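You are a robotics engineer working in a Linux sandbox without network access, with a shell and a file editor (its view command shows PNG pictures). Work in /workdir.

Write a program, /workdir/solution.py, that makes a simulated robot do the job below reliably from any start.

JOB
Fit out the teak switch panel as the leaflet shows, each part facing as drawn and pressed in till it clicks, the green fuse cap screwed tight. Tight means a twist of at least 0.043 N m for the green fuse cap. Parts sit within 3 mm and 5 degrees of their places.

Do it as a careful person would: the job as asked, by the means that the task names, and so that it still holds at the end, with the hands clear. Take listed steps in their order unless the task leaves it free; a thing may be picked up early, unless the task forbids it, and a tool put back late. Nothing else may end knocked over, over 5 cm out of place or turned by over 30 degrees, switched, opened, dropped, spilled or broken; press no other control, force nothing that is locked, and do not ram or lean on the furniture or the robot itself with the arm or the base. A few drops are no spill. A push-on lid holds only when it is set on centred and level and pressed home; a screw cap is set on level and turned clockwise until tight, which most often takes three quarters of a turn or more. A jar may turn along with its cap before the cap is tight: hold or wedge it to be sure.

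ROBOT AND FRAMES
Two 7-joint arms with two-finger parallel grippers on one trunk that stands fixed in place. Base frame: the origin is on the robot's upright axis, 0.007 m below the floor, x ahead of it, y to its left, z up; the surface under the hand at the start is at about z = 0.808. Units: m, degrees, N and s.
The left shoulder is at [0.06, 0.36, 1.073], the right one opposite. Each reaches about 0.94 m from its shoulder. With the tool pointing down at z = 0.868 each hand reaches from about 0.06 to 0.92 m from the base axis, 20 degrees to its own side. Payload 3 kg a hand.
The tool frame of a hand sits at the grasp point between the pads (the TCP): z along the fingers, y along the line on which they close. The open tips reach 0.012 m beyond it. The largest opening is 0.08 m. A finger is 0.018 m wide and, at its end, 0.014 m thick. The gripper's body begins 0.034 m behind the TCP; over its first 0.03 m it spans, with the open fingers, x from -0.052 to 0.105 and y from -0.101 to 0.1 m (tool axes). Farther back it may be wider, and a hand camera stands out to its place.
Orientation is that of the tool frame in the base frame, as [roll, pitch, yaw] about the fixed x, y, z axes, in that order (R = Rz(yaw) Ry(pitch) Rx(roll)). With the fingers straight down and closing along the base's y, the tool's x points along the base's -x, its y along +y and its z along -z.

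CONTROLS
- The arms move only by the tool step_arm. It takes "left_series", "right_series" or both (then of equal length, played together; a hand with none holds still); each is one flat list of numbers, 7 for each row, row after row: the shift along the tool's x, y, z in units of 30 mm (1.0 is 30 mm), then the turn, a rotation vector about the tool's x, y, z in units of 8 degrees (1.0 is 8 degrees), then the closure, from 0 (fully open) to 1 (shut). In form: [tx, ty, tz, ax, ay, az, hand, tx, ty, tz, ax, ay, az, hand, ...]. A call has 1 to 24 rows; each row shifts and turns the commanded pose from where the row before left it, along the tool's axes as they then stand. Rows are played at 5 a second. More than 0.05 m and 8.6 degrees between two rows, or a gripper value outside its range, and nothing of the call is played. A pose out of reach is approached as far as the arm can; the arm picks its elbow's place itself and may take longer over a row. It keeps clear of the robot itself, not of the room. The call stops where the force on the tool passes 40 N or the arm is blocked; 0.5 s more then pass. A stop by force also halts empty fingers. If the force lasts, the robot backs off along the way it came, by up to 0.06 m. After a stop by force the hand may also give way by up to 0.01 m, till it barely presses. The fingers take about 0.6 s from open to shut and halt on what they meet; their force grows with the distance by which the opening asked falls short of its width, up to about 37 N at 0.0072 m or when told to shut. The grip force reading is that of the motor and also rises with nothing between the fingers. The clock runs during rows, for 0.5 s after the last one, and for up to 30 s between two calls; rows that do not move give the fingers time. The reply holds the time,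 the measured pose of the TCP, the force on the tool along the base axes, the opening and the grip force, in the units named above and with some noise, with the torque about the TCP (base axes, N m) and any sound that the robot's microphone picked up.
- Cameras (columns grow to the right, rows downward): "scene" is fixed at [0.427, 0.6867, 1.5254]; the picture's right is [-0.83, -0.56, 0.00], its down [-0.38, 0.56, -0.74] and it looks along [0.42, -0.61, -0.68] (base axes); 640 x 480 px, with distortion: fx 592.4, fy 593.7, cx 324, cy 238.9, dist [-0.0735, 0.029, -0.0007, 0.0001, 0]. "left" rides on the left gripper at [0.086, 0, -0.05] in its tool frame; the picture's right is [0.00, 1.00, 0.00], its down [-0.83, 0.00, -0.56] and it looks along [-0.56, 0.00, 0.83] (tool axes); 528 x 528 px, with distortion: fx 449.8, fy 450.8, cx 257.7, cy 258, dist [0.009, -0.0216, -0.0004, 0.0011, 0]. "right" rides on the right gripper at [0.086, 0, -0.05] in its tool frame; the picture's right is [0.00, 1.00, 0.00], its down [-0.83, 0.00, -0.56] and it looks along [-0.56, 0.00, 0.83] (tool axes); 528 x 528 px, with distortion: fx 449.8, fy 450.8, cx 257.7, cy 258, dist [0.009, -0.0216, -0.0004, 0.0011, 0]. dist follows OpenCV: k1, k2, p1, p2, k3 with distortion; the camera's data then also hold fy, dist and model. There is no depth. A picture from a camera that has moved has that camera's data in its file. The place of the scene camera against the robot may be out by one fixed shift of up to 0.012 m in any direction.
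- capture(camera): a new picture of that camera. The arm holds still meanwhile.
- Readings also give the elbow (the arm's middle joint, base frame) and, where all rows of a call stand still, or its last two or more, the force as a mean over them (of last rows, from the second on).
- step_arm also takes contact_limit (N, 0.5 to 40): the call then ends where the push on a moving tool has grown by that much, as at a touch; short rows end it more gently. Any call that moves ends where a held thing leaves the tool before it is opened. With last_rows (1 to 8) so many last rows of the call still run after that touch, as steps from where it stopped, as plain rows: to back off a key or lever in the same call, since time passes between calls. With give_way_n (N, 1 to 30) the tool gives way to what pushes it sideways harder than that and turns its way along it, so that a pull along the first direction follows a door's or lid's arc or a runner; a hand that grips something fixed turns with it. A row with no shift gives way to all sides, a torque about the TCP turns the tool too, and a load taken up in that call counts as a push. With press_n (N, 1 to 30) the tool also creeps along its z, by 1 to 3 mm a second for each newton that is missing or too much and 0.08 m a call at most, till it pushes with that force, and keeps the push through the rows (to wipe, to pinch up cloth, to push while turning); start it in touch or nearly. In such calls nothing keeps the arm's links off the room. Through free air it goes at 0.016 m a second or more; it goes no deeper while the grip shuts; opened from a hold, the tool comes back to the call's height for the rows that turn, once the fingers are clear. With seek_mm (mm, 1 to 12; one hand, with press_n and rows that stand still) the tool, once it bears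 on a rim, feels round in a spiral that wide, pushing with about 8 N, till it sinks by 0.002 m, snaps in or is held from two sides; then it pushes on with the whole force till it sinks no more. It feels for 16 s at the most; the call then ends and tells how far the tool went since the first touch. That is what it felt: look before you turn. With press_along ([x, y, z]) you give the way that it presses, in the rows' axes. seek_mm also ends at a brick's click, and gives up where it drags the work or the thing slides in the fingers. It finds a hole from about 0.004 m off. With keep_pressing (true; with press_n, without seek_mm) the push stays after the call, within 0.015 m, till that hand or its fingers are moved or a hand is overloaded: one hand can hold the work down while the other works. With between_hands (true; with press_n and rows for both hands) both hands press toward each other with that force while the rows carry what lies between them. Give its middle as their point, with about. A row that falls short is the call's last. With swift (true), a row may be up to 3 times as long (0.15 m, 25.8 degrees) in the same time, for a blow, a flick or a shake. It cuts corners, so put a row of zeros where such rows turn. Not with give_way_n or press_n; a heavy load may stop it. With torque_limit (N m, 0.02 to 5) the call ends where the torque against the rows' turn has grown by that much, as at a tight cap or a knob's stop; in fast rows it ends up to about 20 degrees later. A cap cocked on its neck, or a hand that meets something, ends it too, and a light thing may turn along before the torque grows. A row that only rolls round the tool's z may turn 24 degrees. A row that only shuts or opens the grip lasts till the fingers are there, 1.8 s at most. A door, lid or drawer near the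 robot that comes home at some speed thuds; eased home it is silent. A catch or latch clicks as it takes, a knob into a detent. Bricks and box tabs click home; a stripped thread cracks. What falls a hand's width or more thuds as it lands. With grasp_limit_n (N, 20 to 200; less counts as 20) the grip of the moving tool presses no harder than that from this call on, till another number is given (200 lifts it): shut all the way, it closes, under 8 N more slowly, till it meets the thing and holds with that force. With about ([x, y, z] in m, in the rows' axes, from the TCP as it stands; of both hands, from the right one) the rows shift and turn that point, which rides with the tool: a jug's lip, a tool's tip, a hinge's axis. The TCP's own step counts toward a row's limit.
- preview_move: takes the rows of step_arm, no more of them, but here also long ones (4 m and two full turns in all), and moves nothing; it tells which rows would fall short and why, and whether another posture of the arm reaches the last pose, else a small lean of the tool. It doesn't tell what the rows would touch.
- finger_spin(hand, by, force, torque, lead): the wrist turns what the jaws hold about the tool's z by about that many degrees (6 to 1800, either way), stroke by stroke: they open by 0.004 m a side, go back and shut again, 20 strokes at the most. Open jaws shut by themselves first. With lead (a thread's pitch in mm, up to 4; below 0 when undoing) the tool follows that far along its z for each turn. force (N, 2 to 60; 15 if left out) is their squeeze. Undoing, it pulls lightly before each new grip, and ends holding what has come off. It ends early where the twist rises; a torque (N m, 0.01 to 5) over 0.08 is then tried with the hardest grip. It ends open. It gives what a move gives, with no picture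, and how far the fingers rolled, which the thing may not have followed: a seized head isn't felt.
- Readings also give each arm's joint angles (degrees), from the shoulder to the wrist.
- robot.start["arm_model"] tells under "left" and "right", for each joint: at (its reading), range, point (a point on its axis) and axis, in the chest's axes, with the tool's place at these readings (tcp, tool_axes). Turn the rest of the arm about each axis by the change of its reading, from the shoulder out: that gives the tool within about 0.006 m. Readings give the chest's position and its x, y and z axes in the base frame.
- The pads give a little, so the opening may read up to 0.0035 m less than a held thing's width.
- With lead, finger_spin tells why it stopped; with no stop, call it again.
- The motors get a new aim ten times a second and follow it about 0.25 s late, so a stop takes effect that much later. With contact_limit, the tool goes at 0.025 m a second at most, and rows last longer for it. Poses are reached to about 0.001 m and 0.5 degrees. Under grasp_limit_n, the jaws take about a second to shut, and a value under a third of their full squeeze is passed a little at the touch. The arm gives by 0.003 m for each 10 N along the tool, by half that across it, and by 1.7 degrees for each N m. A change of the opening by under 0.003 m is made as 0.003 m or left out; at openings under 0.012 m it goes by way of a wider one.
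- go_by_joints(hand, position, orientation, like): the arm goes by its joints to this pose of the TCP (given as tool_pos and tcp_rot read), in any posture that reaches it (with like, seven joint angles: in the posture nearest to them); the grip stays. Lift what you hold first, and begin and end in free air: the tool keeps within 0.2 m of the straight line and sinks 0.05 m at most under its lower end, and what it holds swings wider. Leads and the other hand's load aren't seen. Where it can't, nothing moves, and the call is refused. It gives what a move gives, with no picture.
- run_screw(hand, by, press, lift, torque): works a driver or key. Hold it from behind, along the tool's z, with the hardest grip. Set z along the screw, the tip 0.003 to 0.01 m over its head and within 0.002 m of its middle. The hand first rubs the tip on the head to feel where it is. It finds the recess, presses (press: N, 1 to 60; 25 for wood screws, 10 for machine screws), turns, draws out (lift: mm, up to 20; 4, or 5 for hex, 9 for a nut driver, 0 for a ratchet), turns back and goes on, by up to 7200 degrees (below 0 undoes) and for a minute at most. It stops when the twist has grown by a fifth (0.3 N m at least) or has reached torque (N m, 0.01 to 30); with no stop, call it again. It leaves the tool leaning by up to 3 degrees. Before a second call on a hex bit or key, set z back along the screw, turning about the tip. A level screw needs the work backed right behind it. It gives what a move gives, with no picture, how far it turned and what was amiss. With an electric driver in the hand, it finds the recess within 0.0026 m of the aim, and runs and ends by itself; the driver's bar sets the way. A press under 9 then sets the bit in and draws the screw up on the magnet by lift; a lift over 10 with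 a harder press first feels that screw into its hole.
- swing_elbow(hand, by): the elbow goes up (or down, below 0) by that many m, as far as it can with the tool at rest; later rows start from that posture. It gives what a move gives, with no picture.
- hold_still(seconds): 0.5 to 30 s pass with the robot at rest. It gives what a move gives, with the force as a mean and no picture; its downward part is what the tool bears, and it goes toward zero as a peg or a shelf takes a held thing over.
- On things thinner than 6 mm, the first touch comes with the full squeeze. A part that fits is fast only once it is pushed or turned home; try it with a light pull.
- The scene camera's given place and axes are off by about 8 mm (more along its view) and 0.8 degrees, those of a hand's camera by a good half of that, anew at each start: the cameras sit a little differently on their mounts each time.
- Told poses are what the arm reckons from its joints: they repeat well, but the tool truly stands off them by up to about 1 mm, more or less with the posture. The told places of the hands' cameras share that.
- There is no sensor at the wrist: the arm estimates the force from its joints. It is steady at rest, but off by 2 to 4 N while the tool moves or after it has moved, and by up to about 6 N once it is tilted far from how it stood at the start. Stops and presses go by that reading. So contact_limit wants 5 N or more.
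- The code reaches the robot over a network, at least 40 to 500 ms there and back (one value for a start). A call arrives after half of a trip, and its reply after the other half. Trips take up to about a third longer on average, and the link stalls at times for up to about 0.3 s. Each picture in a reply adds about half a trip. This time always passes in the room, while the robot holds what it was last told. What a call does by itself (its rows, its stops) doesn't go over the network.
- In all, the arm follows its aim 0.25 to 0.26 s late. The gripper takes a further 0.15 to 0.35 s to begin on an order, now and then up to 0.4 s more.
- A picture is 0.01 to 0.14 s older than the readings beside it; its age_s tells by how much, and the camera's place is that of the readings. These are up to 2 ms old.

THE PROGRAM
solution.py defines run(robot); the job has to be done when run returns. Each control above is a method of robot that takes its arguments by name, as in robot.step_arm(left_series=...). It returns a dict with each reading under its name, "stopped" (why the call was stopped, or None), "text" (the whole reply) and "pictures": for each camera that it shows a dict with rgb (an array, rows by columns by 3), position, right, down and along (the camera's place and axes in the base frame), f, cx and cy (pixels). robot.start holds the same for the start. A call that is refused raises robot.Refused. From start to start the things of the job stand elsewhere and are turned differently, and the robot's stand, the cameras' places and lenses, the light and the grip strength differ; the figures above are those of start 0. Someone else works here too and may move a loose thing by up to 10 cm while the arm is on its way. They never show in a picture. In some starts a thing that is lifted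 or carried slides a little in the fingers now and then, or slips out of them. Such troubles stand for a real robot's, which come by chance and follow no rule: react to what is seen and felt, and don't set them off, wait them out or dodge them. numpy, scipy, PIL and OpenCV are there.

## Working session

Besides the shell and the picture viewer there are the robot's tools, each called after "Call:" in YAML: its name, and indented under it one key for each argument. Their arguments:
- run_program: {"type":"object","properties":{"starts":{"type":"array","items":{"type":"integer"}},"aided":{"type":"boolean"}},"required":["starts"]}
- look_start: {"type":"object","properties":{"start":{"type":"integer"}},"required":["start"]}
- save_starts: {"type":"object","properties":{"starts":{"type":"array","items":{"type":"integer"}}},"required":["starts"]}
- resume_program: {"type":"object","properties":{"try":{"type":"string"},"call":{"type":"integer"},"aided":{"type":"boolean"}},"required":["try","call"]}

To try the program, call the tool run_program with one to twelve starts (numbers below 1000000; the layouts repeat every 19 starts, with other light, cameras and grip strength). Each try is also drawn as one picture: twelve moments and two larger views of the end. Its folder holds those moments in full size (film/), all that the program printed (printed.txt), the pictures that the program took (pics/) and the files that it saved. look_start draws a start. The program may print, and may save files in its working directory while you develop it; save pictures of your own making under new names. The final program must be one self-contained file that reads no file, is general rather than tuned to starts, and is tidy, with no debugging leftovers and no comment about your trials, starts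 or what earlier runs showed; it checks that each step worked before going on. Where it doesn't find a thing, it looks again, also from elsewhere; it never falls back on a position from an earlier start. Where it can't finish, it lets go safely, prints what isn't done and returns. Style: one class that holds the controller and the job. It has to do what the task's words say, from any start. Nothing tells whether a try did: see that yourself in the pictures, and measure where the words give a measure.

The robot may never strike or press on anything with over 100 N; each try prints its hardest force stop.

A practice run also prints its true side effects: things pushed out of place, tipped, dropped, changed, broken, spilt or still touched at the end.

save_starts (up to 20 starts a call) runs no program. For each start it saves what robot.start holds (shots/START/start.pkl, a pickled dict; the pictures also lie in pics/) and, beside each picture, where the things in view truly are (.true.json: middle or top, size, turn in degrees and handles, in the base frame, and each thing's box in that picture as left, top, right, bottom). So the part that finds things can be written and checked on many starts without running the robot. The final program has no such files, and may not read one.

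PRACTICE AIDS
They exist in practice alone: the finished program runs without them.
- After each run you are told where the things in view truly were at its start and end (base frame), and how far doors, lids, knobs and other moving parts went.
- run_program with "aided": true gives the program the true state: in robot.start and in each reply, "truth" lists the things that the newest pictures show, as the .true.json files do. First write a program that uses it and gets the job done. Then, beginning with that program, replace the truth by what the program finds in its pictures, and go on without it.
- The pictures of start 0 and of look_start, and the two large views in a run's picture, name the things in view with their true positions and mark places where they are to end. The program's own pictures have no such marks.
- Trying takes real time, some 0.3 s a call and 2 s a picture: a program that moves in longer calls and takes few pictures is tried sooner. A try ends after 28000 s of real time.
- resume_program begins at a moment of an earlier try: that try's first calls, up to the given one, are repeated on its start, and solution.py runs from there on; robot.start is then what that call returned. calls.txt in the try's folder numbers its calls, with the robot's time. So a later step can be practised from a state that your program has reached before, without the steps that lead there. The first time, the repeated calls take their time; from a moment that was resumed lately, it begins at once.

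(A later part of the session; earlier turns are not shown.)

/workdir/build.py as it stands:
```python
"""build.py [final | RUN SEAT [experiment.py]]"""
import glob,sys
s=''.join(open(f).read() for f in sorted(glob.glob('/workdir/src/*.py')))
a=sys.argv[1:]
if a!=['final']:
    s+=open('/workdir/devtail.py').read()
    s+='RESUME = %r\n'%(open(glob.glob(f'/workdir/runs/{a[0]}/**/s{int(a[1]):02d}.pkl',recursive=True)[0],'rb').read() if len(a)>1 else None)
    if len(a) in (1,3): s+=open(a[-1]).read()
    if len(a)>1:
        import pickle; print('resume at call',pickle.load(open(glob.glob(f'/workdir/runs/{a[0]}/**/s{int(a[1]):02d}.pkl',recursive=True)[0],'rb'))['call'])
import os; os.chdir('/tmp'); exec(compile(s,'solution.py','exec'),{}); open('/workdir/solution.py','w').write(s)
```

```bash
cd /workdir && python build.py && cat devtail.py
```

```text
# ---------------------------------------------------------------- development only
import re, pickle, time, traceback, os
np.set_printoptions(precision=1, suppress=True, linewidth=200)
_L = open('log.txt', 'w'); _S = Record(calls=0, depth=0, pics=0)
def log(*a):
    print(' ' * _S.depth + ' '.join(str(x) for x in a), file=_L, flush=True)
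def _tl(T): return '%.0f%s' % (between(T[:3, 2], -UP), 'v' if T[2, 0] < -.1 else '')
def _mm(J, T): return (apply(inverse(J.table), T[:3, 3]) / MM).round(1)
class _Robot:
    def __init__(s, r): s.r = r; s.start = s.last = r.start; s.Refused = r.Refused
    def __getattr__(s, k):
        def f(**kw):
            _S.calls += 1
            try: r = getattr(s.r, k)(**kw)
            except s.Refused as e: log('#%d' % _S.calls, k, 'REFUSED', str(e)[:150]); raise
            h = 'left' if 'left_series' in kw or kw.get('hand') == 'left' else 'right'
            if r.get('truth'): _S.truth = r['truth']
            if k == 'preview_move' and 'short' in r['text']: log('#%d' % _S.calls, r['text'][:30], '...', r['text'][-150:])
            if k in ('swing_elbow', 'go_by_joints'): log('#%d' % _S.calls, k, h[0], np.round(s.last[h + '_joint angles']), np.round(r[h + '_joint angles']), 'moved %.1f' % (np.linalg.norm(np.subtract(r[h + '_tool_pos'], s.last[h + '_tool_pos'])) / MM), r['stopped'] or '')
            if 'left_force' in r: s.last = r
            if k not in ('capture', 'preview_move', 'swing_elbow', 'go_by_joints'):
                extra = [l for l in r['text'].split('\n') if l and not l.startswith(('left', 'right', 'chest', 'clock', 'stops so'))]
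                opt = {a: b for a, b in kw.items() if 'series' not in a and a != 'press_along'}
                F = np.array(r[h + '_force'])
                if opt or r['stopped'] or np.linalg.norm(F) > 7 or any('heard' in l for l in extra):
                    log('#%d' % _S.calls, k if k != 'step_arm' else '', h[0], 'CL' if list(opt) == ['contact_limit'] else opt or '', np.array(r[h + '_tool_pos']) / MM, 'F', F, 'op %.1f' % (r[h + '_opening'] / MM), re.sub(r'stopped in row (\d+) \(\w+ hand\): the force on the tool changed by as much.*got', r'TOUCH\1', ' '.join(extra))[:400])
            return r
        return f
def _overlay(view, things, name):
    im = cv2.resize((255 * (np.clip(view.rgb[..., ::-1], 0, 255) / 255) ** .8).astype(np.uint8), None, fx=1.5, fy=1.5, interpolation=cv2.INTER_CUBIC)
    for form, pose, others in things:
        for a in (visible_edges(form, pose, view, others)[2] + .5) * 1.5 - .5:
            cv2.circle(im, tuple((a * 16).round().astype(int)), 10, (255, 0, 255), -1, cv2.LINE_AA, 4)
    cv2.imwrite('o%04d_%s.jpg' % (_S.calls, name), im[::-1, ::-1])
def _wrap(name, before=None, after=None):
    inner = getattr(PanelFitter, name)
    def outer(J, *a, **k):
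        memo = before(J, *a) if before else None
        _S.depth += 1
        try:
            r = inner(J, *a, **k)
        except RuntimeError as e:
            _S.depth -= 1
            if not hasattr(e, 'told'): e.told = 1; log('!!', name, '#%d' % _S.calls, e, *(['\n joints', J.reply['left_joint angles'], J.reply['right_joint angles']] if 'arm' in str(e) else [])); print('!!', name, '#%d' % _S.calls, str(e)[:70])
            raise
        _S.depth -= 1
        if after: after(J, r, memo, *a)
        return r
    setattr(PanelFitter, name, outer)
_fit = fit
def fit(*a, **k):
    _S.fit = _fit(*a, **k); return _S.fit
def _state(J):
    slim = lambda p: {k: v for k, v in vars(p).items() if k not in ('views', 'form')}
    return dict(panel=J.panel and J.panel.pose, table=J.table, loose=[slim(p) for p in J.loose], fitted=[slim(p) for p in J.fitted],
                arms=[dict(vars(a), held=a.held and slim(a.held)) for a in J.arms])
def _restore(J, st):
    fat = lambda d: Record(**d, form=SHAPES[d['name']])
    J.loose = [fat(d) for d in st['loose']]; J.fitted = [fat(d) for d in st['fitted']]
    J.arms = [Record(**dict(a, held=a['held'] and fat(a['held']))) for a in st['arms']]
    J.set_room(st['table'] @ shift(z=PANEL_HEIGHT) if 'table' in st else st['panel']); J.panel.pose = st['panel']; J.map_out()
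def _looked(J, v, m, arm):
    d = {k: x for k, x in vars(v).items() if k not in ('rgb', 'tones', 'fingers')}
    pickle.dump(dict(view=d, opening=J.reply[arm.name + '_opening'], hand=arm.name, state=_state(J), jpg=cv2.imencode('.jpg', v.rgb.round().astype(np.uint8), [1, 97])[1], truth=getattr(_S, 'truth', None)), open('v%04d.pkl' % _S.calls, 'wb'))
_wrap('look', None, _looked)
def _fill(J, seat):
    log('== seat', len(J.fitted), seat.name, '#%d' % _S.calls, 'cpu %.0f' % time.process_time())
    pickle.dump(dict(_state(J), call=_S.calls), open('s%02d.pkl' % len(J.fitted), 'wb'))
_wrap('fill', _fill)
_wrap('survey', lambda J: [(p.name, p.pose) for p in J.loose], lambda J, r, m, *a: log('survey: missing', dict(J.amiss()), '; '.join('%s %.0f,%.0f,%.0f up%.1f r%.2f' % (p.name[:8], *_mm(J, p.pose), p.pose[2, 2], rating(p)) for p in J.loose if rating(p) < 1.55 or m and not any(n == p.name and distance(q, p.pose) < .004 for n, q in m)), '#%d cpu %.0f' % (_S.calls, time.process_time())))
_wrap('pick', lambda J, p: log('pick', '#%d' % _S.calls, p.arm.name, p.part.name, _mm(J, p.part.pose), 'cost %.1f w %.0f/%.0f' % (p.cost, p.width / MM, opening_for(p.pick, apply(p.part.pose, p.part.form.corners)) / MM), _tl(p.pick), '>', _tl(p.place @ p.grasp), 'final' if getattr(p, 'final', 0) else _mm(J, p.place), 'tcp', p.grasp[:3, 3] / MM))
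def _err(p):
    T = [t for t in getattr(_S, 'truth', []) if p.name.split()[-1] in t['name']]
    if not T: return ''
    c = apply(p.pose, p.form.middle); t = min(T, key=lambda t: np.linalg.norm(c - t['centre']))
    e = (c - t['centre']) / MM; d = between(p.pose[:3, 2], UP) - t.get('tilt', 0)
    return 'ERR %s tilt %.0f' % (e, d) if np.linalg.norm(e) > 2.3 or abs(d) > 2.5 else ''
def _rev(J, r, m, view, part):
    log('review', '#%d' % _S.calls, part.name, departure(part.pose, m, shift(*m[:3, 3])), 'sup %.2f col %.2f' % ((s := examine(part.name, part.pose, [view], J.things(part), [.3] * 6, [1])).support, s.colour), _err(part))
    _overlay(view, [(part.form, part.pose, J.things(part))], 'review')
_wrap('review', lambda J, v, p: p.pose, _rev)
def _hold(J, r, m, arm, view, *a):
    p = arm.held
    log('hold' if r else 'SLID', '#%d' % _S.calls, departure(inverse(p.grasp), inverse(m), np.eye(4)), 'sup %.2f' % p.support, 'op %.1f' % (J.reply[arm.name + '_opening'] / MM), _err(p))
    _overlay(view, [(p.form, p.pose, [])], 'hold')
_wrap('check_hold', lambda J, arm, *a: arm.held.grasp, _hold)
def _sight(J, r, m, view, host, *c):
    log('sight', getattr(host, 'name', 'panel'), departure(r, host.pose, host.pose).round(2).tolist(), 'sup %.2f n %d' % (_S.fit.support, _S.fit.seen))
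    _overlay(view, [(assembly(len(J.fitted)) if host is J.panel else host.form, r, J.things(host, *J.fitted) + [(p.form, p.pose) for p in c])] + [(p.form, p.pose, []) for p in c], 'sight')
_wrap('sight', None, _sight)
def _seated(J, r, m, view, part, place, *a):
    log('seated', '#%d' % _S.calls, departure(r.pose, place, place), 'sup %.2f col %.2f' % (r.support, r.colour))
    _overlay(view, [(part.form, part.pose, J.things(part))], 'seated')
_wrap('check_seated', None, _seated)
_wrap('steer', None, lambda J, r, m, arm, goal, *a: log('steer', '#%d' % _S.calls, goal[:3, 3] / MM, departure(J.tool(arm), goal, shift(*goal[:3, 3])).round(2).tolist()))
_wrap('put_down', lambda J, arm, place: log('put', '#%d' % _S.calls, _mm(J, place), 'up %.1f' % place[2, 2], _tl(place @ arm.held.grasp)))
_wrap('insert', lambda J, arm, place, *a: log('insert', '#%d' % _S.calls, _tl(place @ arm.held.grasp)), lambda J, r, *a: r or log('MISS'))
_wrap('press', lambda J, *a: log('press', '#%d' % _S.calls))
for _n in ('drag', 'rake', 'carry', 'bring', 'free_hands', 'screw', 'set_aside', 'withdraw'): _wrap(_n)
_print = print
def print(*a, **k):
    if not str(a[0]).startswith('Trouble'): _print(*a, **k)
def run(robot):
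    robot = _Robot(robot)
    if RESUME:
        st = pickle.loads(RESUME); _S.calls = st['call']
        PanelFitter.new_arm = lambda *a: None
        J = PanelFitter(robot); _restore(J, st)
    else:
        J = PanelFitter(robot)
    try:
        (globals().get('experiment') or PanelFitter.work)(J)
    except RuntimeError as e:
        print('ended:', str(e)[:50])
    except Exception:
        print(traceback.format_exc()[-700:])
    pickle.dump(dict(_state(J), call=_S.calls), open('s99.pkl', 'wb'))
    print('fitted', len(J.fitted), 'calls', _S.calls, 'cpu %.0f' % time.process_time())
```

Call:
run_program:
  starts: [20,21,22,23,24,25,26,36]
  aided: true

```text
start 20: the program ran to its end; ended at 2004 s after 945 calls; force stops 0; side effects: none; picture: runs/029_start20/film.png
truly, at the start (base frame, m): pilot lamp module middle [0.747, -0.145, 0.802], turned 178.0 degrees; fuse holder module middle [0.632, -0.356, 0.802], turned 84.0 degrees; white switch module middle [0.595, 0.315, 0.802], turned -6.0 degrees; white switch module middle [0.823, 0.405, 0.802], turned -86.0 degrees; white switch module middle [0.893, 0.381, 0.802], turned 99.0 degrees; white switch module middle [0.753, 0.372, 0.802], turned 68.0 degrees; fan regulator module middle [0.677, 0.253, 0.813], turned -54.0 degrees; red main switch module middle [0.638, -0.288, 0.81], turned 139.0 degrees; grey blank module middle [0.754, 0.192, 0.802], turned -2.0 degrees; white switch module middle [0.614, -0.226, 0.802], turned -86.0 degrees; socket module middle [0.727, -0.21, 0.808], turned 94.0 degrees; white switch module middle [0.609, -0.173, 0.802], turned 129.0 degrees; blue bell push module middle [0.681, 0.369, 0.802], turned -82.0 degrees; blue cover frame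 middle [0.859, 0.29, 0.796], turned 2.0 degrees; blue cover frame middle [0.88, -0.23, 0.796], turned 2.0 degrees; green fuse cap middle [0.676, -0.153, 0.8], turned -72.0 degrees
truly, at the end (base frame, m): pilot lamp module middle [0.747, 0.103, 0.833], turned 92.0 degrees; fuse holder module middle [0.747, 0.08, 0.833], turned -88.0 degrees; white switch module middle [0.749, 0.057, 0.834], turned -87.0 degrees; white switch module middle [0.665, 0.031, 0.834], turned -88.0 degrees; white switch module middle [0.668, -0.038, 0.834], turned -87.0 degrees; white switch module middle [0.752, -0.012, 0.834], turned -88.0 degrees; fan regulator module middle [0.753, -0.046, 0.837], turned -88.0 degrees; red main switch module middle [0.662, 0.088, 0.834], turned -88.0 degrees; grey blank module middle [0.664, 0.054, 0.832], turned -88.0 degrees; white switch module middle [0.75, 0.034, 0.834], turned -88.0 degrees; socket module middle [0.666, -0.004, 0.832], turned -88.0 degrees; white switch module middle [0.751, 0.011, 0.835], turned -88.0 degrees; blue bell push module middle [0.669, -0.061, 0.833], turned 92.0 degrees; blue cover frame middle [0.75, 0.023, 0.842], turned -87.0 degrees; blue cover frame middle [0.665, 0.019, 0.842], turned -87.0 degrees; green fuse cap middle [0.747, 0.08, 0.853], turned -82.0 degrees
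All parts have clicked home and the fuse cap is tight.
fitted 18 calls 945 cpu 270

start 21: the program ran to its end; ended at 2267 s after 1233 calls; force stops 0; side effects: none; picture: runs/029_start21/film.png
truly, at the start (base frame, m): pilot lamp module middle [0.803, -0.385, 0.82], turned -47.0 degrees; fuse holder module middle [0.608, -0.35, 0.82], turned 18.0 degrees; white switch module middle [0.598, 0.146, 0.82], turned 64.0 degrees; white switch module middle [0.8, 0.138, 0.82], turned 19.0 degrees; white switch module middle [0.595, 0.206, 0.82], turned -109.0 degrees; white switch module middle [0.736, 0.159, 0.82], turned -176.0 degrees; fan regulator module middle [0.729, 0.227, 0.831], turned -9.0 degrees; red main switch module middle [0.876, -0.39, 0.828], turned -153.0 degrees; grey blank module middle [0.83, 0.32, 0.82], turned -52.0 degrees; white switch module middle [0.677, -0.191, 0.828], turned -121.0 degrees; socket module middle [0.704, -0.266, 0.826], turned -110.0 degrees; white switch module middle [0.564, -0.205, 0.82], turned -178.0 degrees; blue bell push module middle [0.661, 0.165, 0.82], turned 80.0 degrees; blue cover frame middle [0.877, 0.238, 0.814], turned -6.0 degrees; blue cover frame middle [0.85, -0.298, 0.814], turned -3.0 degrees; green fuse cap middle [0.856, -0.286, 0.818], turned -172.0 degrees
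truly, at the end (base frame, m): pilot lamp module middle [0.751, 0.048, 0.851], turned -93.0 degrees; fuse holder module middle [0.75, 0.025, 0.85], turned -93.0 degrees; white switch module middle [0.744, -0.067, 0.852], turned -93.0 degrees; white switch module middle [0.662, -0.016, 0.852], turned -93.0 degrees; white switch module middle [0.745, -0.044, 0.852], turned -94.0 degrees; white switch module middle [0.658, -0.085, 0.853], turned -93.0 degrees; fan regulator module middle [0.742, -0.101, 0.855], turned -93.0 degrees; red main switch module middle [0.665, 0.041, 0.852], turned -93.0 degrees; grey blank module middle [0.664, 0.007, 0.85], turned -93.0 degrees; white switch module middle [0.748, 0.002, 0.852], turned -93.0 degrees; socket module middle [0.66, -0.051, 0.85], turned -93.0 degrees; white switch module middle [0.747, -0.021, 0.852], turned -93.0 degrees; blue bell push module middle [0.657, -0.108, 0.851], turned -93.0 degrees; blue cover frame middle [0.661, -0.028, 0.86], turned -93.0 degrees; blue cover frame middle [0.746, -0.032, 0.86], turned 87.0 degrees; green fuse cap middle [0.75, 0.025, 0.871], turned -84.0 degrees
!! carry #344 the switch has left the fingers
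!! carry #524 the blank has left the fingers
!! put_down #588 something lies where the blank was to be set down
!! review #642 the blank is no longer where it was
!! carry #939 the bell push has left the fingers
All parts have clicked home and the fuse cap is tight.
fitted 18 calls 1233 cpu 458

start 22: the program ran to its end; ended at 2884 s after 1299 calls; force stops 0; side effects: none; picture: runs/029_start22/film.png
truly, at the start (base frame, m): pilot lamp module middle [0.653, -0.226, 0.814], turned 150.0 degrees; fuse holder module middle [0.826, -0.233, 0.814], turned 116.0 degrees; white switch module middle [0.649, 0.126, 0.814], turned -155.0 degrees; white switch module middle [0.734, 0.304, 0.814], turned -129.0 degrees; white switch module middle [0.683, 0.215, 0.814], turned -3.0 degrees; white switch module middle [0.931, 0.316, 0.814], turned 1.0 degrees; fan regulator module middle [0.837, 0.133, 0.825], turned 5.0 degrees; red main switch module middle [0.65, -0.304, 0.822], turned 24.0 degrees; grey blank module middle [0.756, 0.117, 0.814], turned -61.0 degrees; white switch module middle [0.614, -0.08, 0.814], turned -176.0 degrees; socket module middle [0.739, -0.234, 0.82], turned 159.0 degrees; white switch module middle [0.674, -0.391, 0.814], turned 8.0 degrees; blue bell push module middle [0.619, 0.026, 0.814], turned -96.0 degrees; blue cover frame middle [0.913, 0.231, 0.808], turned 6.0 degrees; blue cover frame middle [0.902, -0.311, 0.808], turned -1.0 degrees; green fuse cap middle [0.826, -0.311, 0.812], turned -125.0 degrees
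truly, at the end (base frame, m): pilot lamp module middle [0.792, 0.024, 0.845], turned 86.0 degrees; fuse holder module middle [0.79, 0.001, 0.844], turned -94.0 degrees; white switch module middle [0.702, -0.039, 0.846], turned -94.0 degrees; white switch module middle [0.786, -0.068, 0.847], turned -94.0 degrees; white switch module middle [0.789, -0.022, 0.846], turned -94.0 degrees; white switch module middle [0.785, -0.091, 0.847], turned -94.0 degrees; fan regulator module middle [0.782, -0.125, 0.849], turned -94.0 degrees; red main switch module middle [0.706, 0.018, 0.846], turned -94.0 degrees; grey blank module middle [0.704, -0.016, 0.844], turned 86.0 degrees; white switch module middle [0.787, -0.045, 0.847], turned -94.0 degrees; socket module middle [0.7, -0.074, 0.844], turned -94.0 degrees; white switch module middle [0.698, -0.108, 0.847], turned -94.0 degrees; blue bell push module middle [0.697, -0.131, 0.846], turned -94.0 degrees; blue cover frame middle [0.702, -0.051, 0.855], turned -94.0 degrees; blue cover frame middle [0.787, -0.056, 0.855], turned -94.0 degrees; green fuse cap middle [0.79, 0.001, 0.865], turned 98.0 degrees
!! check_seated #126 the pilot lamp does not stand in its seat
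!! pick #274 the fuse holder does not come out of the panel
!! check_hold #825 the switch is not made out in the fingers
!! sight #979 the panel is no longer where it was
!! carry #1044 the cover frame has left the fingers
All parts have clicked home and the fuse cap is tight.
fitted 18 calls 1299 cpu 466

start 23: the program ran to its end; ended at 2101 s after 1024 calls; force stops 0; side effects: none; picture: runs/029_start23/film.png
truly, at the start (base frame, m): pilot lamp module middle [0.761, -0.244, 0.805], turned -56.0 degrees; fuse holder module middle [0.801, -0.401, 0.805], turned 0.0 degrees; white switch module middle [0.638, 0.115, 0.805], turned 152.0 degrees; white switch module middle [0.747, 0.203, 0.805], turned -99.0 degrees; white switch module middle [0.688, 0.266, 0.805], turned -176.0 degrees; white switch module middle [0.961, 0.292, 0.805], turned 70.0 degrees; fan regulator module middle [0.737, 0.134, 0.816], turned -169.0 degrees; red main switch module middle [0.682, -0.238, 0.813], turned 171.0 degrees; grey blank module middle [0.616, 0.23, 0.805], turned -112.0 degrees; white switch module middle [0.612, -0.392, 0.805], turned -121.0 degrees; socket module middle [0.697, -0.319, 0.811], turned 150.0 degrees; white switch module middle [0.605, -0.311, 0.805], turned 23.0 degrees; blue bell push module middle [0.652, 0.173, 0.812], turned -96.0 degrees; blue cover frame middle [0.91, 0.186, 0.799], turned -8.0 degrees; blue cover frame middle [0.851, -0.331, 0.799], turned -6.0 degrees; green fuse cap middle [0.815, -0.339, 0.803], turned 178.0 degrees
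truly, at the end (base frame, m): pilot lamp module middle [0.766, 0.019, 0.836], turned 84.0 degrees; fuse holder module middle [0.764, -0.004, 0.835], turned 84.0 degrees; white switch module middle [0.675, -0.041, 0.837], turned -96.0 degrees; white switch module middle [0.757, -0.073, 0.837], turned -96.0 degrees; white switch module middle [0.759, -0.05, 0.837], turned -96.0 degrees; white switch module middle [0.668, -0.11, 0.837], turned -96.0 degrees; fan regulator module middle [0.751, -0.13, 0.84], turned -96.0 degrees; red main switch module middle [0.681, 0.016, 0.837], turned -96.0 degrees; grey blank module middle [0.677, -0.019, 0.835], turned -96.0 degrees; white switch module middle [0.754, -0.096, 0.837], turned -96.0 degrees; socket module middle [0.671, -0.076, 0.835], turned -96.0 degrees; white switch module middle [0.761, -0.027, 0.837], turned -96.0 degrees; blue bell push module middle [0.666, -0.133, 0.837], turned -96.0 degrees; blue cover frame middle [0.674, -0.053, 0.845], turned 84.0 degrees; blue cover frame middle [0.758, -0.061, 0.845], turned 84.0 degrees; green fuse cap middle [0.764, -0.004, 0.856], turned -52.0 degrees
!! put_down #157 something lies where the fuse holder was to be set down
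All parts have clicked home and the fuse cap is tight.
fitted 18 calls 1024 cpu 385

start 24: the program ran to its end; ended at 2078 s after 1086 calls; force stops 0; side effects: none; picture: runs/029_start24/film.png
truly, at the start (base frame, m): pilot lamp module middle [0.65, -0.172, 0.803], turned 101.0 degrees; fuse holder module middle [0.678, -0.27, 0.808], turned -88.0 degrees; white switch module middle [0.64, 0.288, 0.803], turned 5.0 degrees; white switch module middle [0.712, 0.175, 0.803], turned 80.0 degrees; white switch module middle [0.705, 0.351, 0.803], turned 147.0 degrees; white switch module middle [0.798, 0.182, 0.803], turned -85.0 degrees; fan regulator module middle [0.871, 0.356, 0.813], turned -32.0 degrees; red main switch module middle [0.739, -0.175, 0.81], turned -87.0 degrees; grey blank module middle [0.764, 0.262, 0.802], turned 78.0 degrees; white switch module middle [0.633, -0.22, 0.803], turned 69.0 degrees; socket module middle [0.749, -0.257, 0.808], turned -92.0 degrees; white switch module middle [0.662, -0.333, 0.803], turned 148.0 degrees; blue bell push module middle [0.699, 0.262, 0.81], turned -76.0 degrees; blue cover frame middle [0.915, 0.27, 0.797], turned -1.0 degrees; blue cover frame middle [0.909, -0.25, 0.797], turned -1.0 degrees; green fuse cap middle [0.818, -0.175, 0.801], turned 113.0 degrees
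truly, at the end (base frame, m): pilot lamp module middle [0.794, 0.09, 0.834], turned 89.0 degrees; fuse holder module middle [0.794, 0.067, 0.833], turned 89.0 degrees; white switch module middle [0.794, 0.021, 0.834], turned -91.0 degrees; white switch module middle [0.793, -0.025, 0.834], turned -91.0 degrees; white switch module middle [0.793, -0.002, 0.834], turned -91.0 degrees; white switch module middle [0.709, 0.022, 0.834], turned -91.0 degrees; fan regulator module middle [0.792, -0.059, 0.837], turned -91.0 degrees; red main switch module middle [0.709, 0.08, 0.835], turned -91.0 degrees; grey blank module middle [0.709, 0.045, 0.832], turned 90.0 degrees; white switch module middle [0.794, 0.044, 0.834], turned -90.0 degrees; socket module middle [0.708, -0.012, 0.832], turned -91.0 degrees; white switch module middle [0.708, -0.047, 0.834], turned -91.0 degrees; blue bell push module middle [0.708, -0.07, 0.834], turned -90.0 degrees; blue cover frame middle [0.708, 0.011, 0.843], turned 89.0 degrees; blue cover frame middle [0.793, 0.01, 0.843], turned 89.0 degrees; green fuse cap middle [0.794, 0.067, 0.853], turned -85.0 degrees
!! carry #439 the main switch has left the fingers
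!! check_hold #891 the socket guard has left the fingers
All parts have clicked home and the fuse cap is tight.
fitted 18 calls 1086 cpu 391

start 25: the program ran to its end; ended at 1938 s after 930 calls; force stops 1, the hardest at 40 N; side effects: none; picture: runs/029_start25/film.png
truly, at the start (base frame, m): pilot lamp module middle [0.653, -0.411, 0.811], turned 46.0 degrees; fuse holder module middle [0.952, -0.412, 0.811], turned -101.0 degrees; white switch module middle [0.617, 0.039, 0.811], turned 102.0 degrees; white switch module middle [0.655, 0.145, 0.811], turned -48.0 degrees; white switch module middle [0.865, 0.303, 0.811], turned 101.0 degrees; white switch module middle [0.715, 0.313, 0.811], turned 5.0 degrees; fan regulator module middle [0.729, 0.145, 0.822], turned -86.0 degrees; red main switch module middle [0.712, -0.228, 0.819], turned -84.0 degrees; grey blank module middle [0.718, 0.219, 0.811], turned -10.0 degrees; white switch module middle [0.618, -0.191, 0.811], turned -163.0 degrees; socket module middle [0.711, -0.321, 0.817], turned -91.0 degrees; white switch module middle [0.818, -0.245, 0.811], turned 98.0 degrees; blue bell push module middle [0.641, 0.274, 0.811], turned -116.0 degrees; blue cover frame middle [0.907, 0.215, 0.806], turned 10.0 degrees; blue cover frame middle [0.905, -0.317, 0.806], turned 0.0 degrees; green fuse cap middle [0.88, -0.405, 0.81], turned -77.0 degrees
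truly, at the end (base frame, m): pilot lamp module middle [0.789, 0.022, 0.842], turned -90.0 degrees; fuse holder module middle [0.789, -0.002, 0.842], turned -91.0 degrees; white switch module middle [0.789, -0.047, 0.844], turned -90.0 degrees; white switch module middle [0.789, -0.024, 0.843], turned -91.0 degrees; white switch module middle [0.704, -0.047, 0.844], turned -90.0 degrees; white switch module middle [0.788, -0.07, 0.844], turned -90.0 degrees; fan regulator module middle [0.788, -0.128, 0.846], turned -90.0 degrees; red main switch module middle [0.704, 0.011, 0.843], turned -90.0 degrees; grey blank module middle [0.704, -0.024, 0.841], turned 90.0 degrees; white switch module middle [0.788, -0.093, 0.844], turned -91.0 degrees; socket module middle [0.703, -0.081, 0.841], turned -90.0 degrees; white switch module middle [0.703, -0.116, 0.844], turned -90.0 degrees; blue bell push module middle [0.703, -0.139, 0.843], turned 90.0 degrees; blue cover frame middle [0.703, -0.058, 0.852], turned -90.0 degrees; blue cover frame middle [0.788, -0.059, 0.852], turned 90.0 degrees; green fuse cap middle [0.789, -0.002, 0.862], turned 107.0 degrees
All parts have clicked home and the fuse cap is tight.
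fitted 18 calls 930 cpu 296

start 26: the program ran to its end; ended at 2021 s after 1073 calls; force stops 0; side effects: none; picture: runs/029_start26/film.png
truly, at the start (base frame, m): pilot lamp module middle [0.629, -0.25, 0.82], turned -93.0 degrees; fuse holder module middle [0.664, -0.328, 0.819], turned 5.0 degrees; white switch module middle [0.768, 0.24, 0.82], turned 68.0 degrees; white switch module middle [0.654, 0.225, 0.82], turned 102.0 degrees; white switch module middle [0.671, 0.288, 0.82], turned -14.0 degrees; white switch module middle [0.934, 0.233, 0.82], turned 137.0 degrees; fan regulator module middle [0.771, 0.077, 0.83], turned -96.0 degrees; red main switch module middle [0.821, -0.439, 0.827], turned 103.0 degrees; grey blank module middle [0.833, 0.236, 0.819], turned -95.0 degrees; white switch module middle [0.58, -0.174, 0.82], turned 86.0 degrees; socket module middle [0.734, -0.262, 0.825], turned -87.0 degrees; white switch module middle [0.585, -0.429, 0.827], turned -88.0 degrees; blue bell push module middle [0.661, 0.098, 0.82], turned -135.0 degrees; blue cover frame middle [0.903, 0.155, 0.814], turned -6.0 degrees; blue cover frame middle [0.848, -0.362, 0.814], turned -6.0 degrees; green fuse cap middle [0.6, -0.35, 0.818], turned 175.0 degrees
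truly, at the end (base frame, m): pilot lamp module middle [0.767, -0.014, 0.851], turned -95.0 degrees; fuse holder module middle [0.766, -0.037, 0.85], turned -95.0 degrees; white switch module middle [0.677, -0.075, 0.851], turned -95.0 degrees; white switch module middle [0.761, -0.083, 0.852], turned -95.0 degrees; white switch module middle [0.757, -0.129, 0.852], turned -96.0 degrees; white switch module middle [0.67, -0.144, 0.852], turned -95.0 degrees; fan regulator module middle [0.754, -0.163, 0.854], turned -95.0 degrees; red main switch module middle [0.682, -0.018, 0.851], turned -95.0 degrees; grey blank module middle [0.679, -0.052, 0.85], turned 85.0 degrees; white switch module middle [0.759, -0.106, 0.852], turned -95.0 degrees; socket module middle [0.674, -0.109, 0.849], turned -95.0 degrees; white switch module middle [0.764, -0.06, 0.852], turned -95.0 degrees; blue bell push module middle [0.669, -0.167, 0.851], turned 85.0 degrees; blue cover frame middle [0.676, -0.086, 0.86], turned -95.0 degrees; blue cover frame middle [0.76, -0.094, 0.86], turned 85.0 degrees; green fuse cap middle [0.765, -0.037, 0.871], turned -114.0 degrees
!! pick #320 the right arm does not get to where it has to look
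All parts have clicked home and the fuse cap is tight.
fitted 18 calls 1073 cpu 337

start 36: the program ran to its end; ended at 1961 s after 1031 calls; force stops 0; side effects: none; picture: runs/029_start36/film.png
truly, at the start (base frame, m): pilot lamp module middle [0.593, -0.133, 0.808], turned 44.0 degrees; fuse holder module middle [0.579, 0.023, 0.808], turned -173.0 degrees; white switch module middle [0.668, 0.22, 0.816], turned -111.0 degrees; white switch module middle [0.639, 0.282, 0.808], turned 79.0 degrees; white switch module middle [0.817, 0.221, 0.808], turned -57.0 degrees; white switch module middle [0.748, 0.38, 0.808], turned 85.0 degrees; fan regulator module middle [0.737, 0.222, 0.819], turned -98.0 degrees; red main switch module middle [0.733, -0.127, 0.816], turned 15.0 degrees; grey blank module middle [0.872, 0.403, 0.808], turned 58.0 degrees; white switch module middle [0.632, -0.211, 0.808], turned 116.0 degrees; socket module middle [0.661, -0.146, 0.814], turned 81.0 degrees; white switch module middle [0.577, -0.311, 0.808], turned 80.0 degrees; blue bell push module middle [0.725, 0.293, 0.808], turned -15.0 degrees; blue cover frame middle [0.896, 0.293, 0.802], turned -6.0 degrees; blue cover frame middle [0.825, -0.229, 0.802], turned -2.0 degrees; green fuse cap middle [0.633, -0.315, 0.806], turned 180.0 degrees
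truly, at the end (base frame, m): pilot lamp module middle [0.758, 0.124, 0.839], turned -96.0 degrees; fuse holder module middle [0.756, 0.101, 0.838], turned -96.0 degrees; white switch module middle [0.754, 0.079, 0.84], turned -96.0 degrees; white switch module middle [0.749, 0.033, 0.84], turned -96.0 degrees; white switch module middle [0.667, 0.064, 0.84], turned -96.0 degrees; white switch module middle [0.747, 0.01, 0.841], turned -96.0 degrees; fan regulator module middle [0.744, -0.024, 0.843], turned -96.0 degrees; red main switch module middle [0.672, 0.121, 0.84], turned -95.0 degrees; grey blank module middle [0.669, 0.087, 0.838], turned -95.0 degrees; white switch module middle [0.752, 0.056, 0.84], turned -96.0 degrees; socket module middle [0.663, 0.03, 0.838], turned -96.0 degrees; white switch module middle [0.66, -0.005, 0.841], turned -96.0 degrees; blue bell push module middle [0.658, -0.028, 0.84], turned -96.0 degrees; blue cover frame middle [0.666, 0.053, 0.848], turned -96.0 degrees; blue cover frame middle [0.75, 0.044, 0.848], turned 84.0 degrees; green fuse cap middle [0.756, 0.101, 0.859], turned -47.0 degrees
!! carry #794 the socket guard has left the fingers
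All parts have clicked home and the fuse cap is tight.
fitted 18 calls 1031 cpu 354
```

View /workdir/runs/029_start22/film.png

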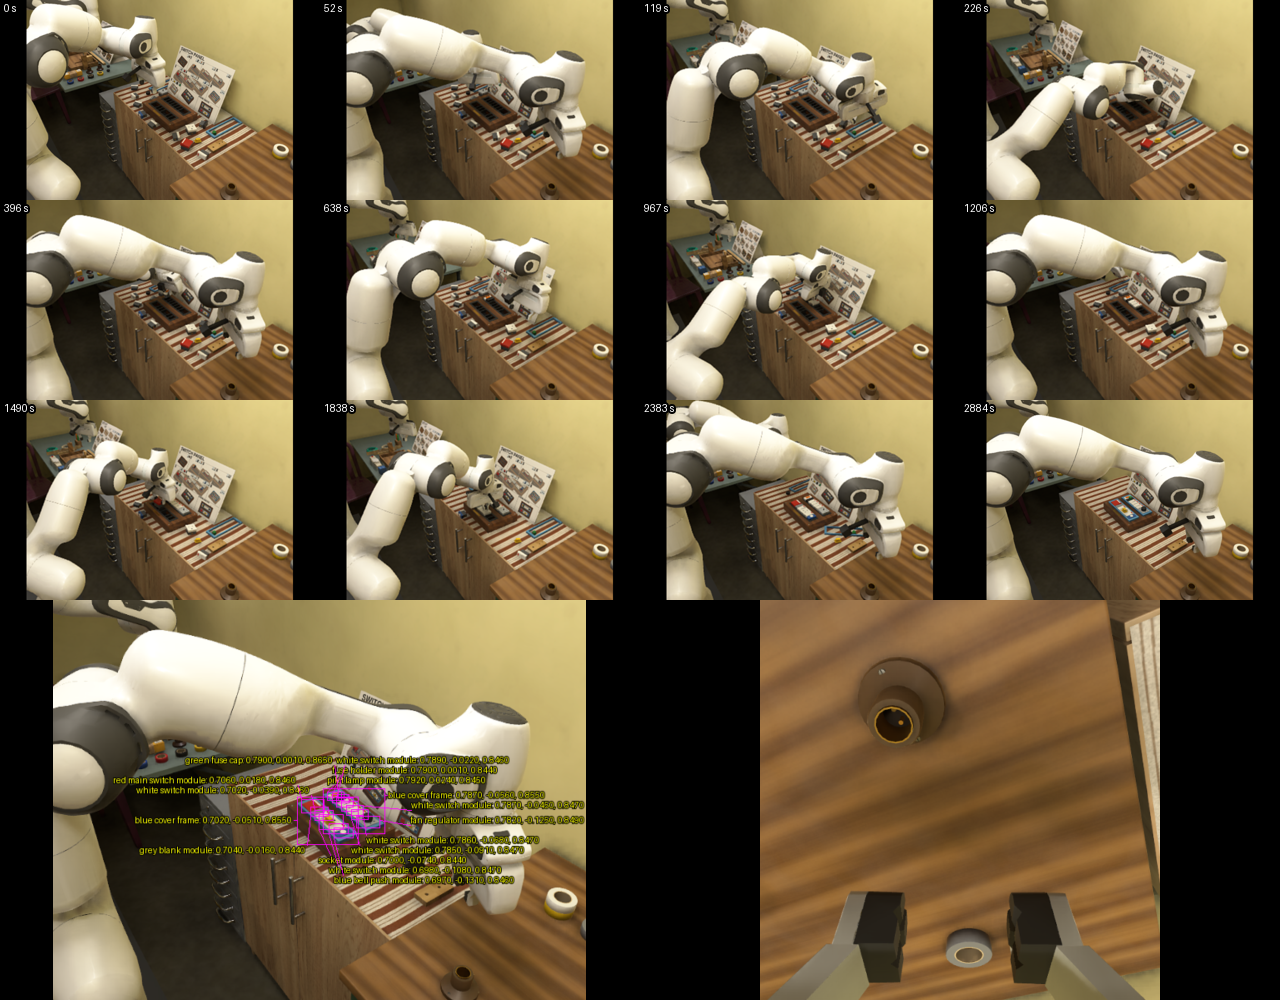

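```bash
cd /workdir; cat why.sh; ./why.sh 029_start22 8 | cut -c1-220 | head -90
```

```text
#!/bin/bash
# why.sh RUN [lines before] [max errors]
grep -v "^ *#.* CL .*op [0-9.]* $" runs/$1/log.txt | cut -c1-150 | grep -m ${3:-9} -B${2:-5} '!!'
   hold #108 [ 0.  0.  0.  0. -0. -0.] sup 0.65 op 45.0 ERR [-3.  -0.6 -1.9] tilt -13
   sight panel [-0.18, -0.85, -0.44, -0.02, 0.01, -0.06] sup 0.27 n 160
   insert #108 57
    steer #115 [787.6  14.2 885.3] [-0.51, 0.05, -0.42, 0.18, -0.21, -0.28]
    #116  r CL [787.   14.  876.9] F [-1.  -1.2  1.5] op 45.0 TOUCH14
    #118  r {'press_n': 8, 'seek_mm': 3} [785.5  13.5 870.5] F [-2.9 -1.4 10. ] op 45.0 the right tool went since the first touch: [-0.0015, -0.0006, 
 press #120
  sight panel [0.0, -0.0, 0.15, 0.0, 0.04, -0.0] sup 0.51 n 460
  !! check_seated #126 the pilot lamp does not stand in its seat
--
   sight panel [-0.2, -0.1, -0.42, 0.01, 0.06, -0.13] sup 0.18 n 361
   insert #249 55
    steer #256 [789.4  -3.1 884.1] [0.59, -0.63, -0.36, 0.03, -0.1, 0.11]
    #257  r CL [790.   -2.9 872.6] F [-0.5  0.8  2.1] op 44.3 TOUCH17
    #259  r {'press_n': 8, 'seek_mm': 3} [788.5  -7.3 866.8] F [ 2.  -7.4  8.5] op 44.3 the right tool went since the first touch: [-0.0014, -0.0046, 
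  pick #261 right fuse holder [45.  52.  54.1] cost 1.2 w 45/54 31 > 30 final tcp [0.  2.1 9.1]
   review #265 fuse holder [-0.5  0.7 -0.5  0.2  0.1 -0.4] sup 0.57 col 0.90 
   #270  r CL [789.1  -0.  867.1] F [-2.6 -0.6  1.4] op 44.3 TOUCH4
  !! pick #274 the fuse holder does not come out of the panel
--
  #808  r CL [699.4 -74.5 873.5] F [1.7 0.5 1.4] op 0.0 TOUCH11
  #810  r  [699.6 -74.4 873.3] F [0.6 0.8 9. ] op 0.0 
  #811  r  [699.8 -74.1 873.3] F [-3.4 -1.8 14.6] op 0.0 
  #812  r  [699.7 -74.1 873.2] F [-4.  -1.4 19.6] op 0.0 
  #813  r  [699.3 -74.2 872.3] F [-1.1 -0.8 20.9] op 0.0 heard: snap
== seat 11 switch #814 cpu 360
  pick #814 right switch [ -69.7 -341.9   11. ] cost 10.6 w 45/64 54v > 30 final tcp [-0.  -3.8 12.1]
   review #818 switch [ 1.2 -0.3 -0.6  0.1 -0.2  0.4] sup 0.64 col 0.82 
   !! check_hold #825 the switch is not made out in the fingers
--
  #963  r  [ 695.6 -131.8  878.2] F [-4.5 -1.8 19. ] op 20.5 
  #964  r  [ 695.2 -131.9  875.8] F [-1.  -0.1 16.6] op 20.5 
  #965  r  [ 695.2 -131.6  872.4] F [-0.7  0.1 16.3] op 20.5 heard: snap
== seat 13 cover frame #966 cpu 397
  pick #966 right cover frame [ 161.1 -258.6   -0.7] cost 2.7 w 60/69 0 > 0 final tcp [  0. -60.  17.]
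   review #969 cover frame [ 0.6  0.1 -0.4 -0.1 -0.2  0. ] sup 0.65 col 0.88 
   hold #975 [-0.2 -0.1 -0.3 -0.  -0.   0.2] sup 0.61 op 58.7 
   hold #979 [ 0.   0.   0.  -0.  -0.   0.1] sup 0.68 op 58.7 
   !! sight #979 the panel is no longer where it was
   #986  r CL [ 748.5 -240.9  819.4] F [ 0.6 -0.2  1.5] op 58.7 TOUCH12
  #1027 swing_elbow l [ 49.  34. -44.  89.  25.  61.  62.] [ 31.  28. -21.  90.  10.  59.  71.] moved 0.2 
 survey: missing {} cover fr 52,-228,-1 up1.0 r2.28 #1031 cpu 413
  pick #1031 right cover frame [  52.3 -227.7   -0.7] cost 3.2 w 60/69 10 > 10 final tcp [ 0.   1.9 15.6]
   review #1036 cover frame [ 0.1  0.   0.4  0.1 -0.2 -0.1] sup 0.70 col 0.67 
   hold #1042 [ 0.2  0.1  0.3 -0.  -0.   0.1] sup 0.70 op 59.0 
   #1044  r  [ 791.4 -277.4  902. ] F [1.  0.  0.3] op 30.2 stopped in row 5 (right hand): the held thing left the tool; the commanded pose is now the
  !! carry #1044 the cover frame has left the fingers
```

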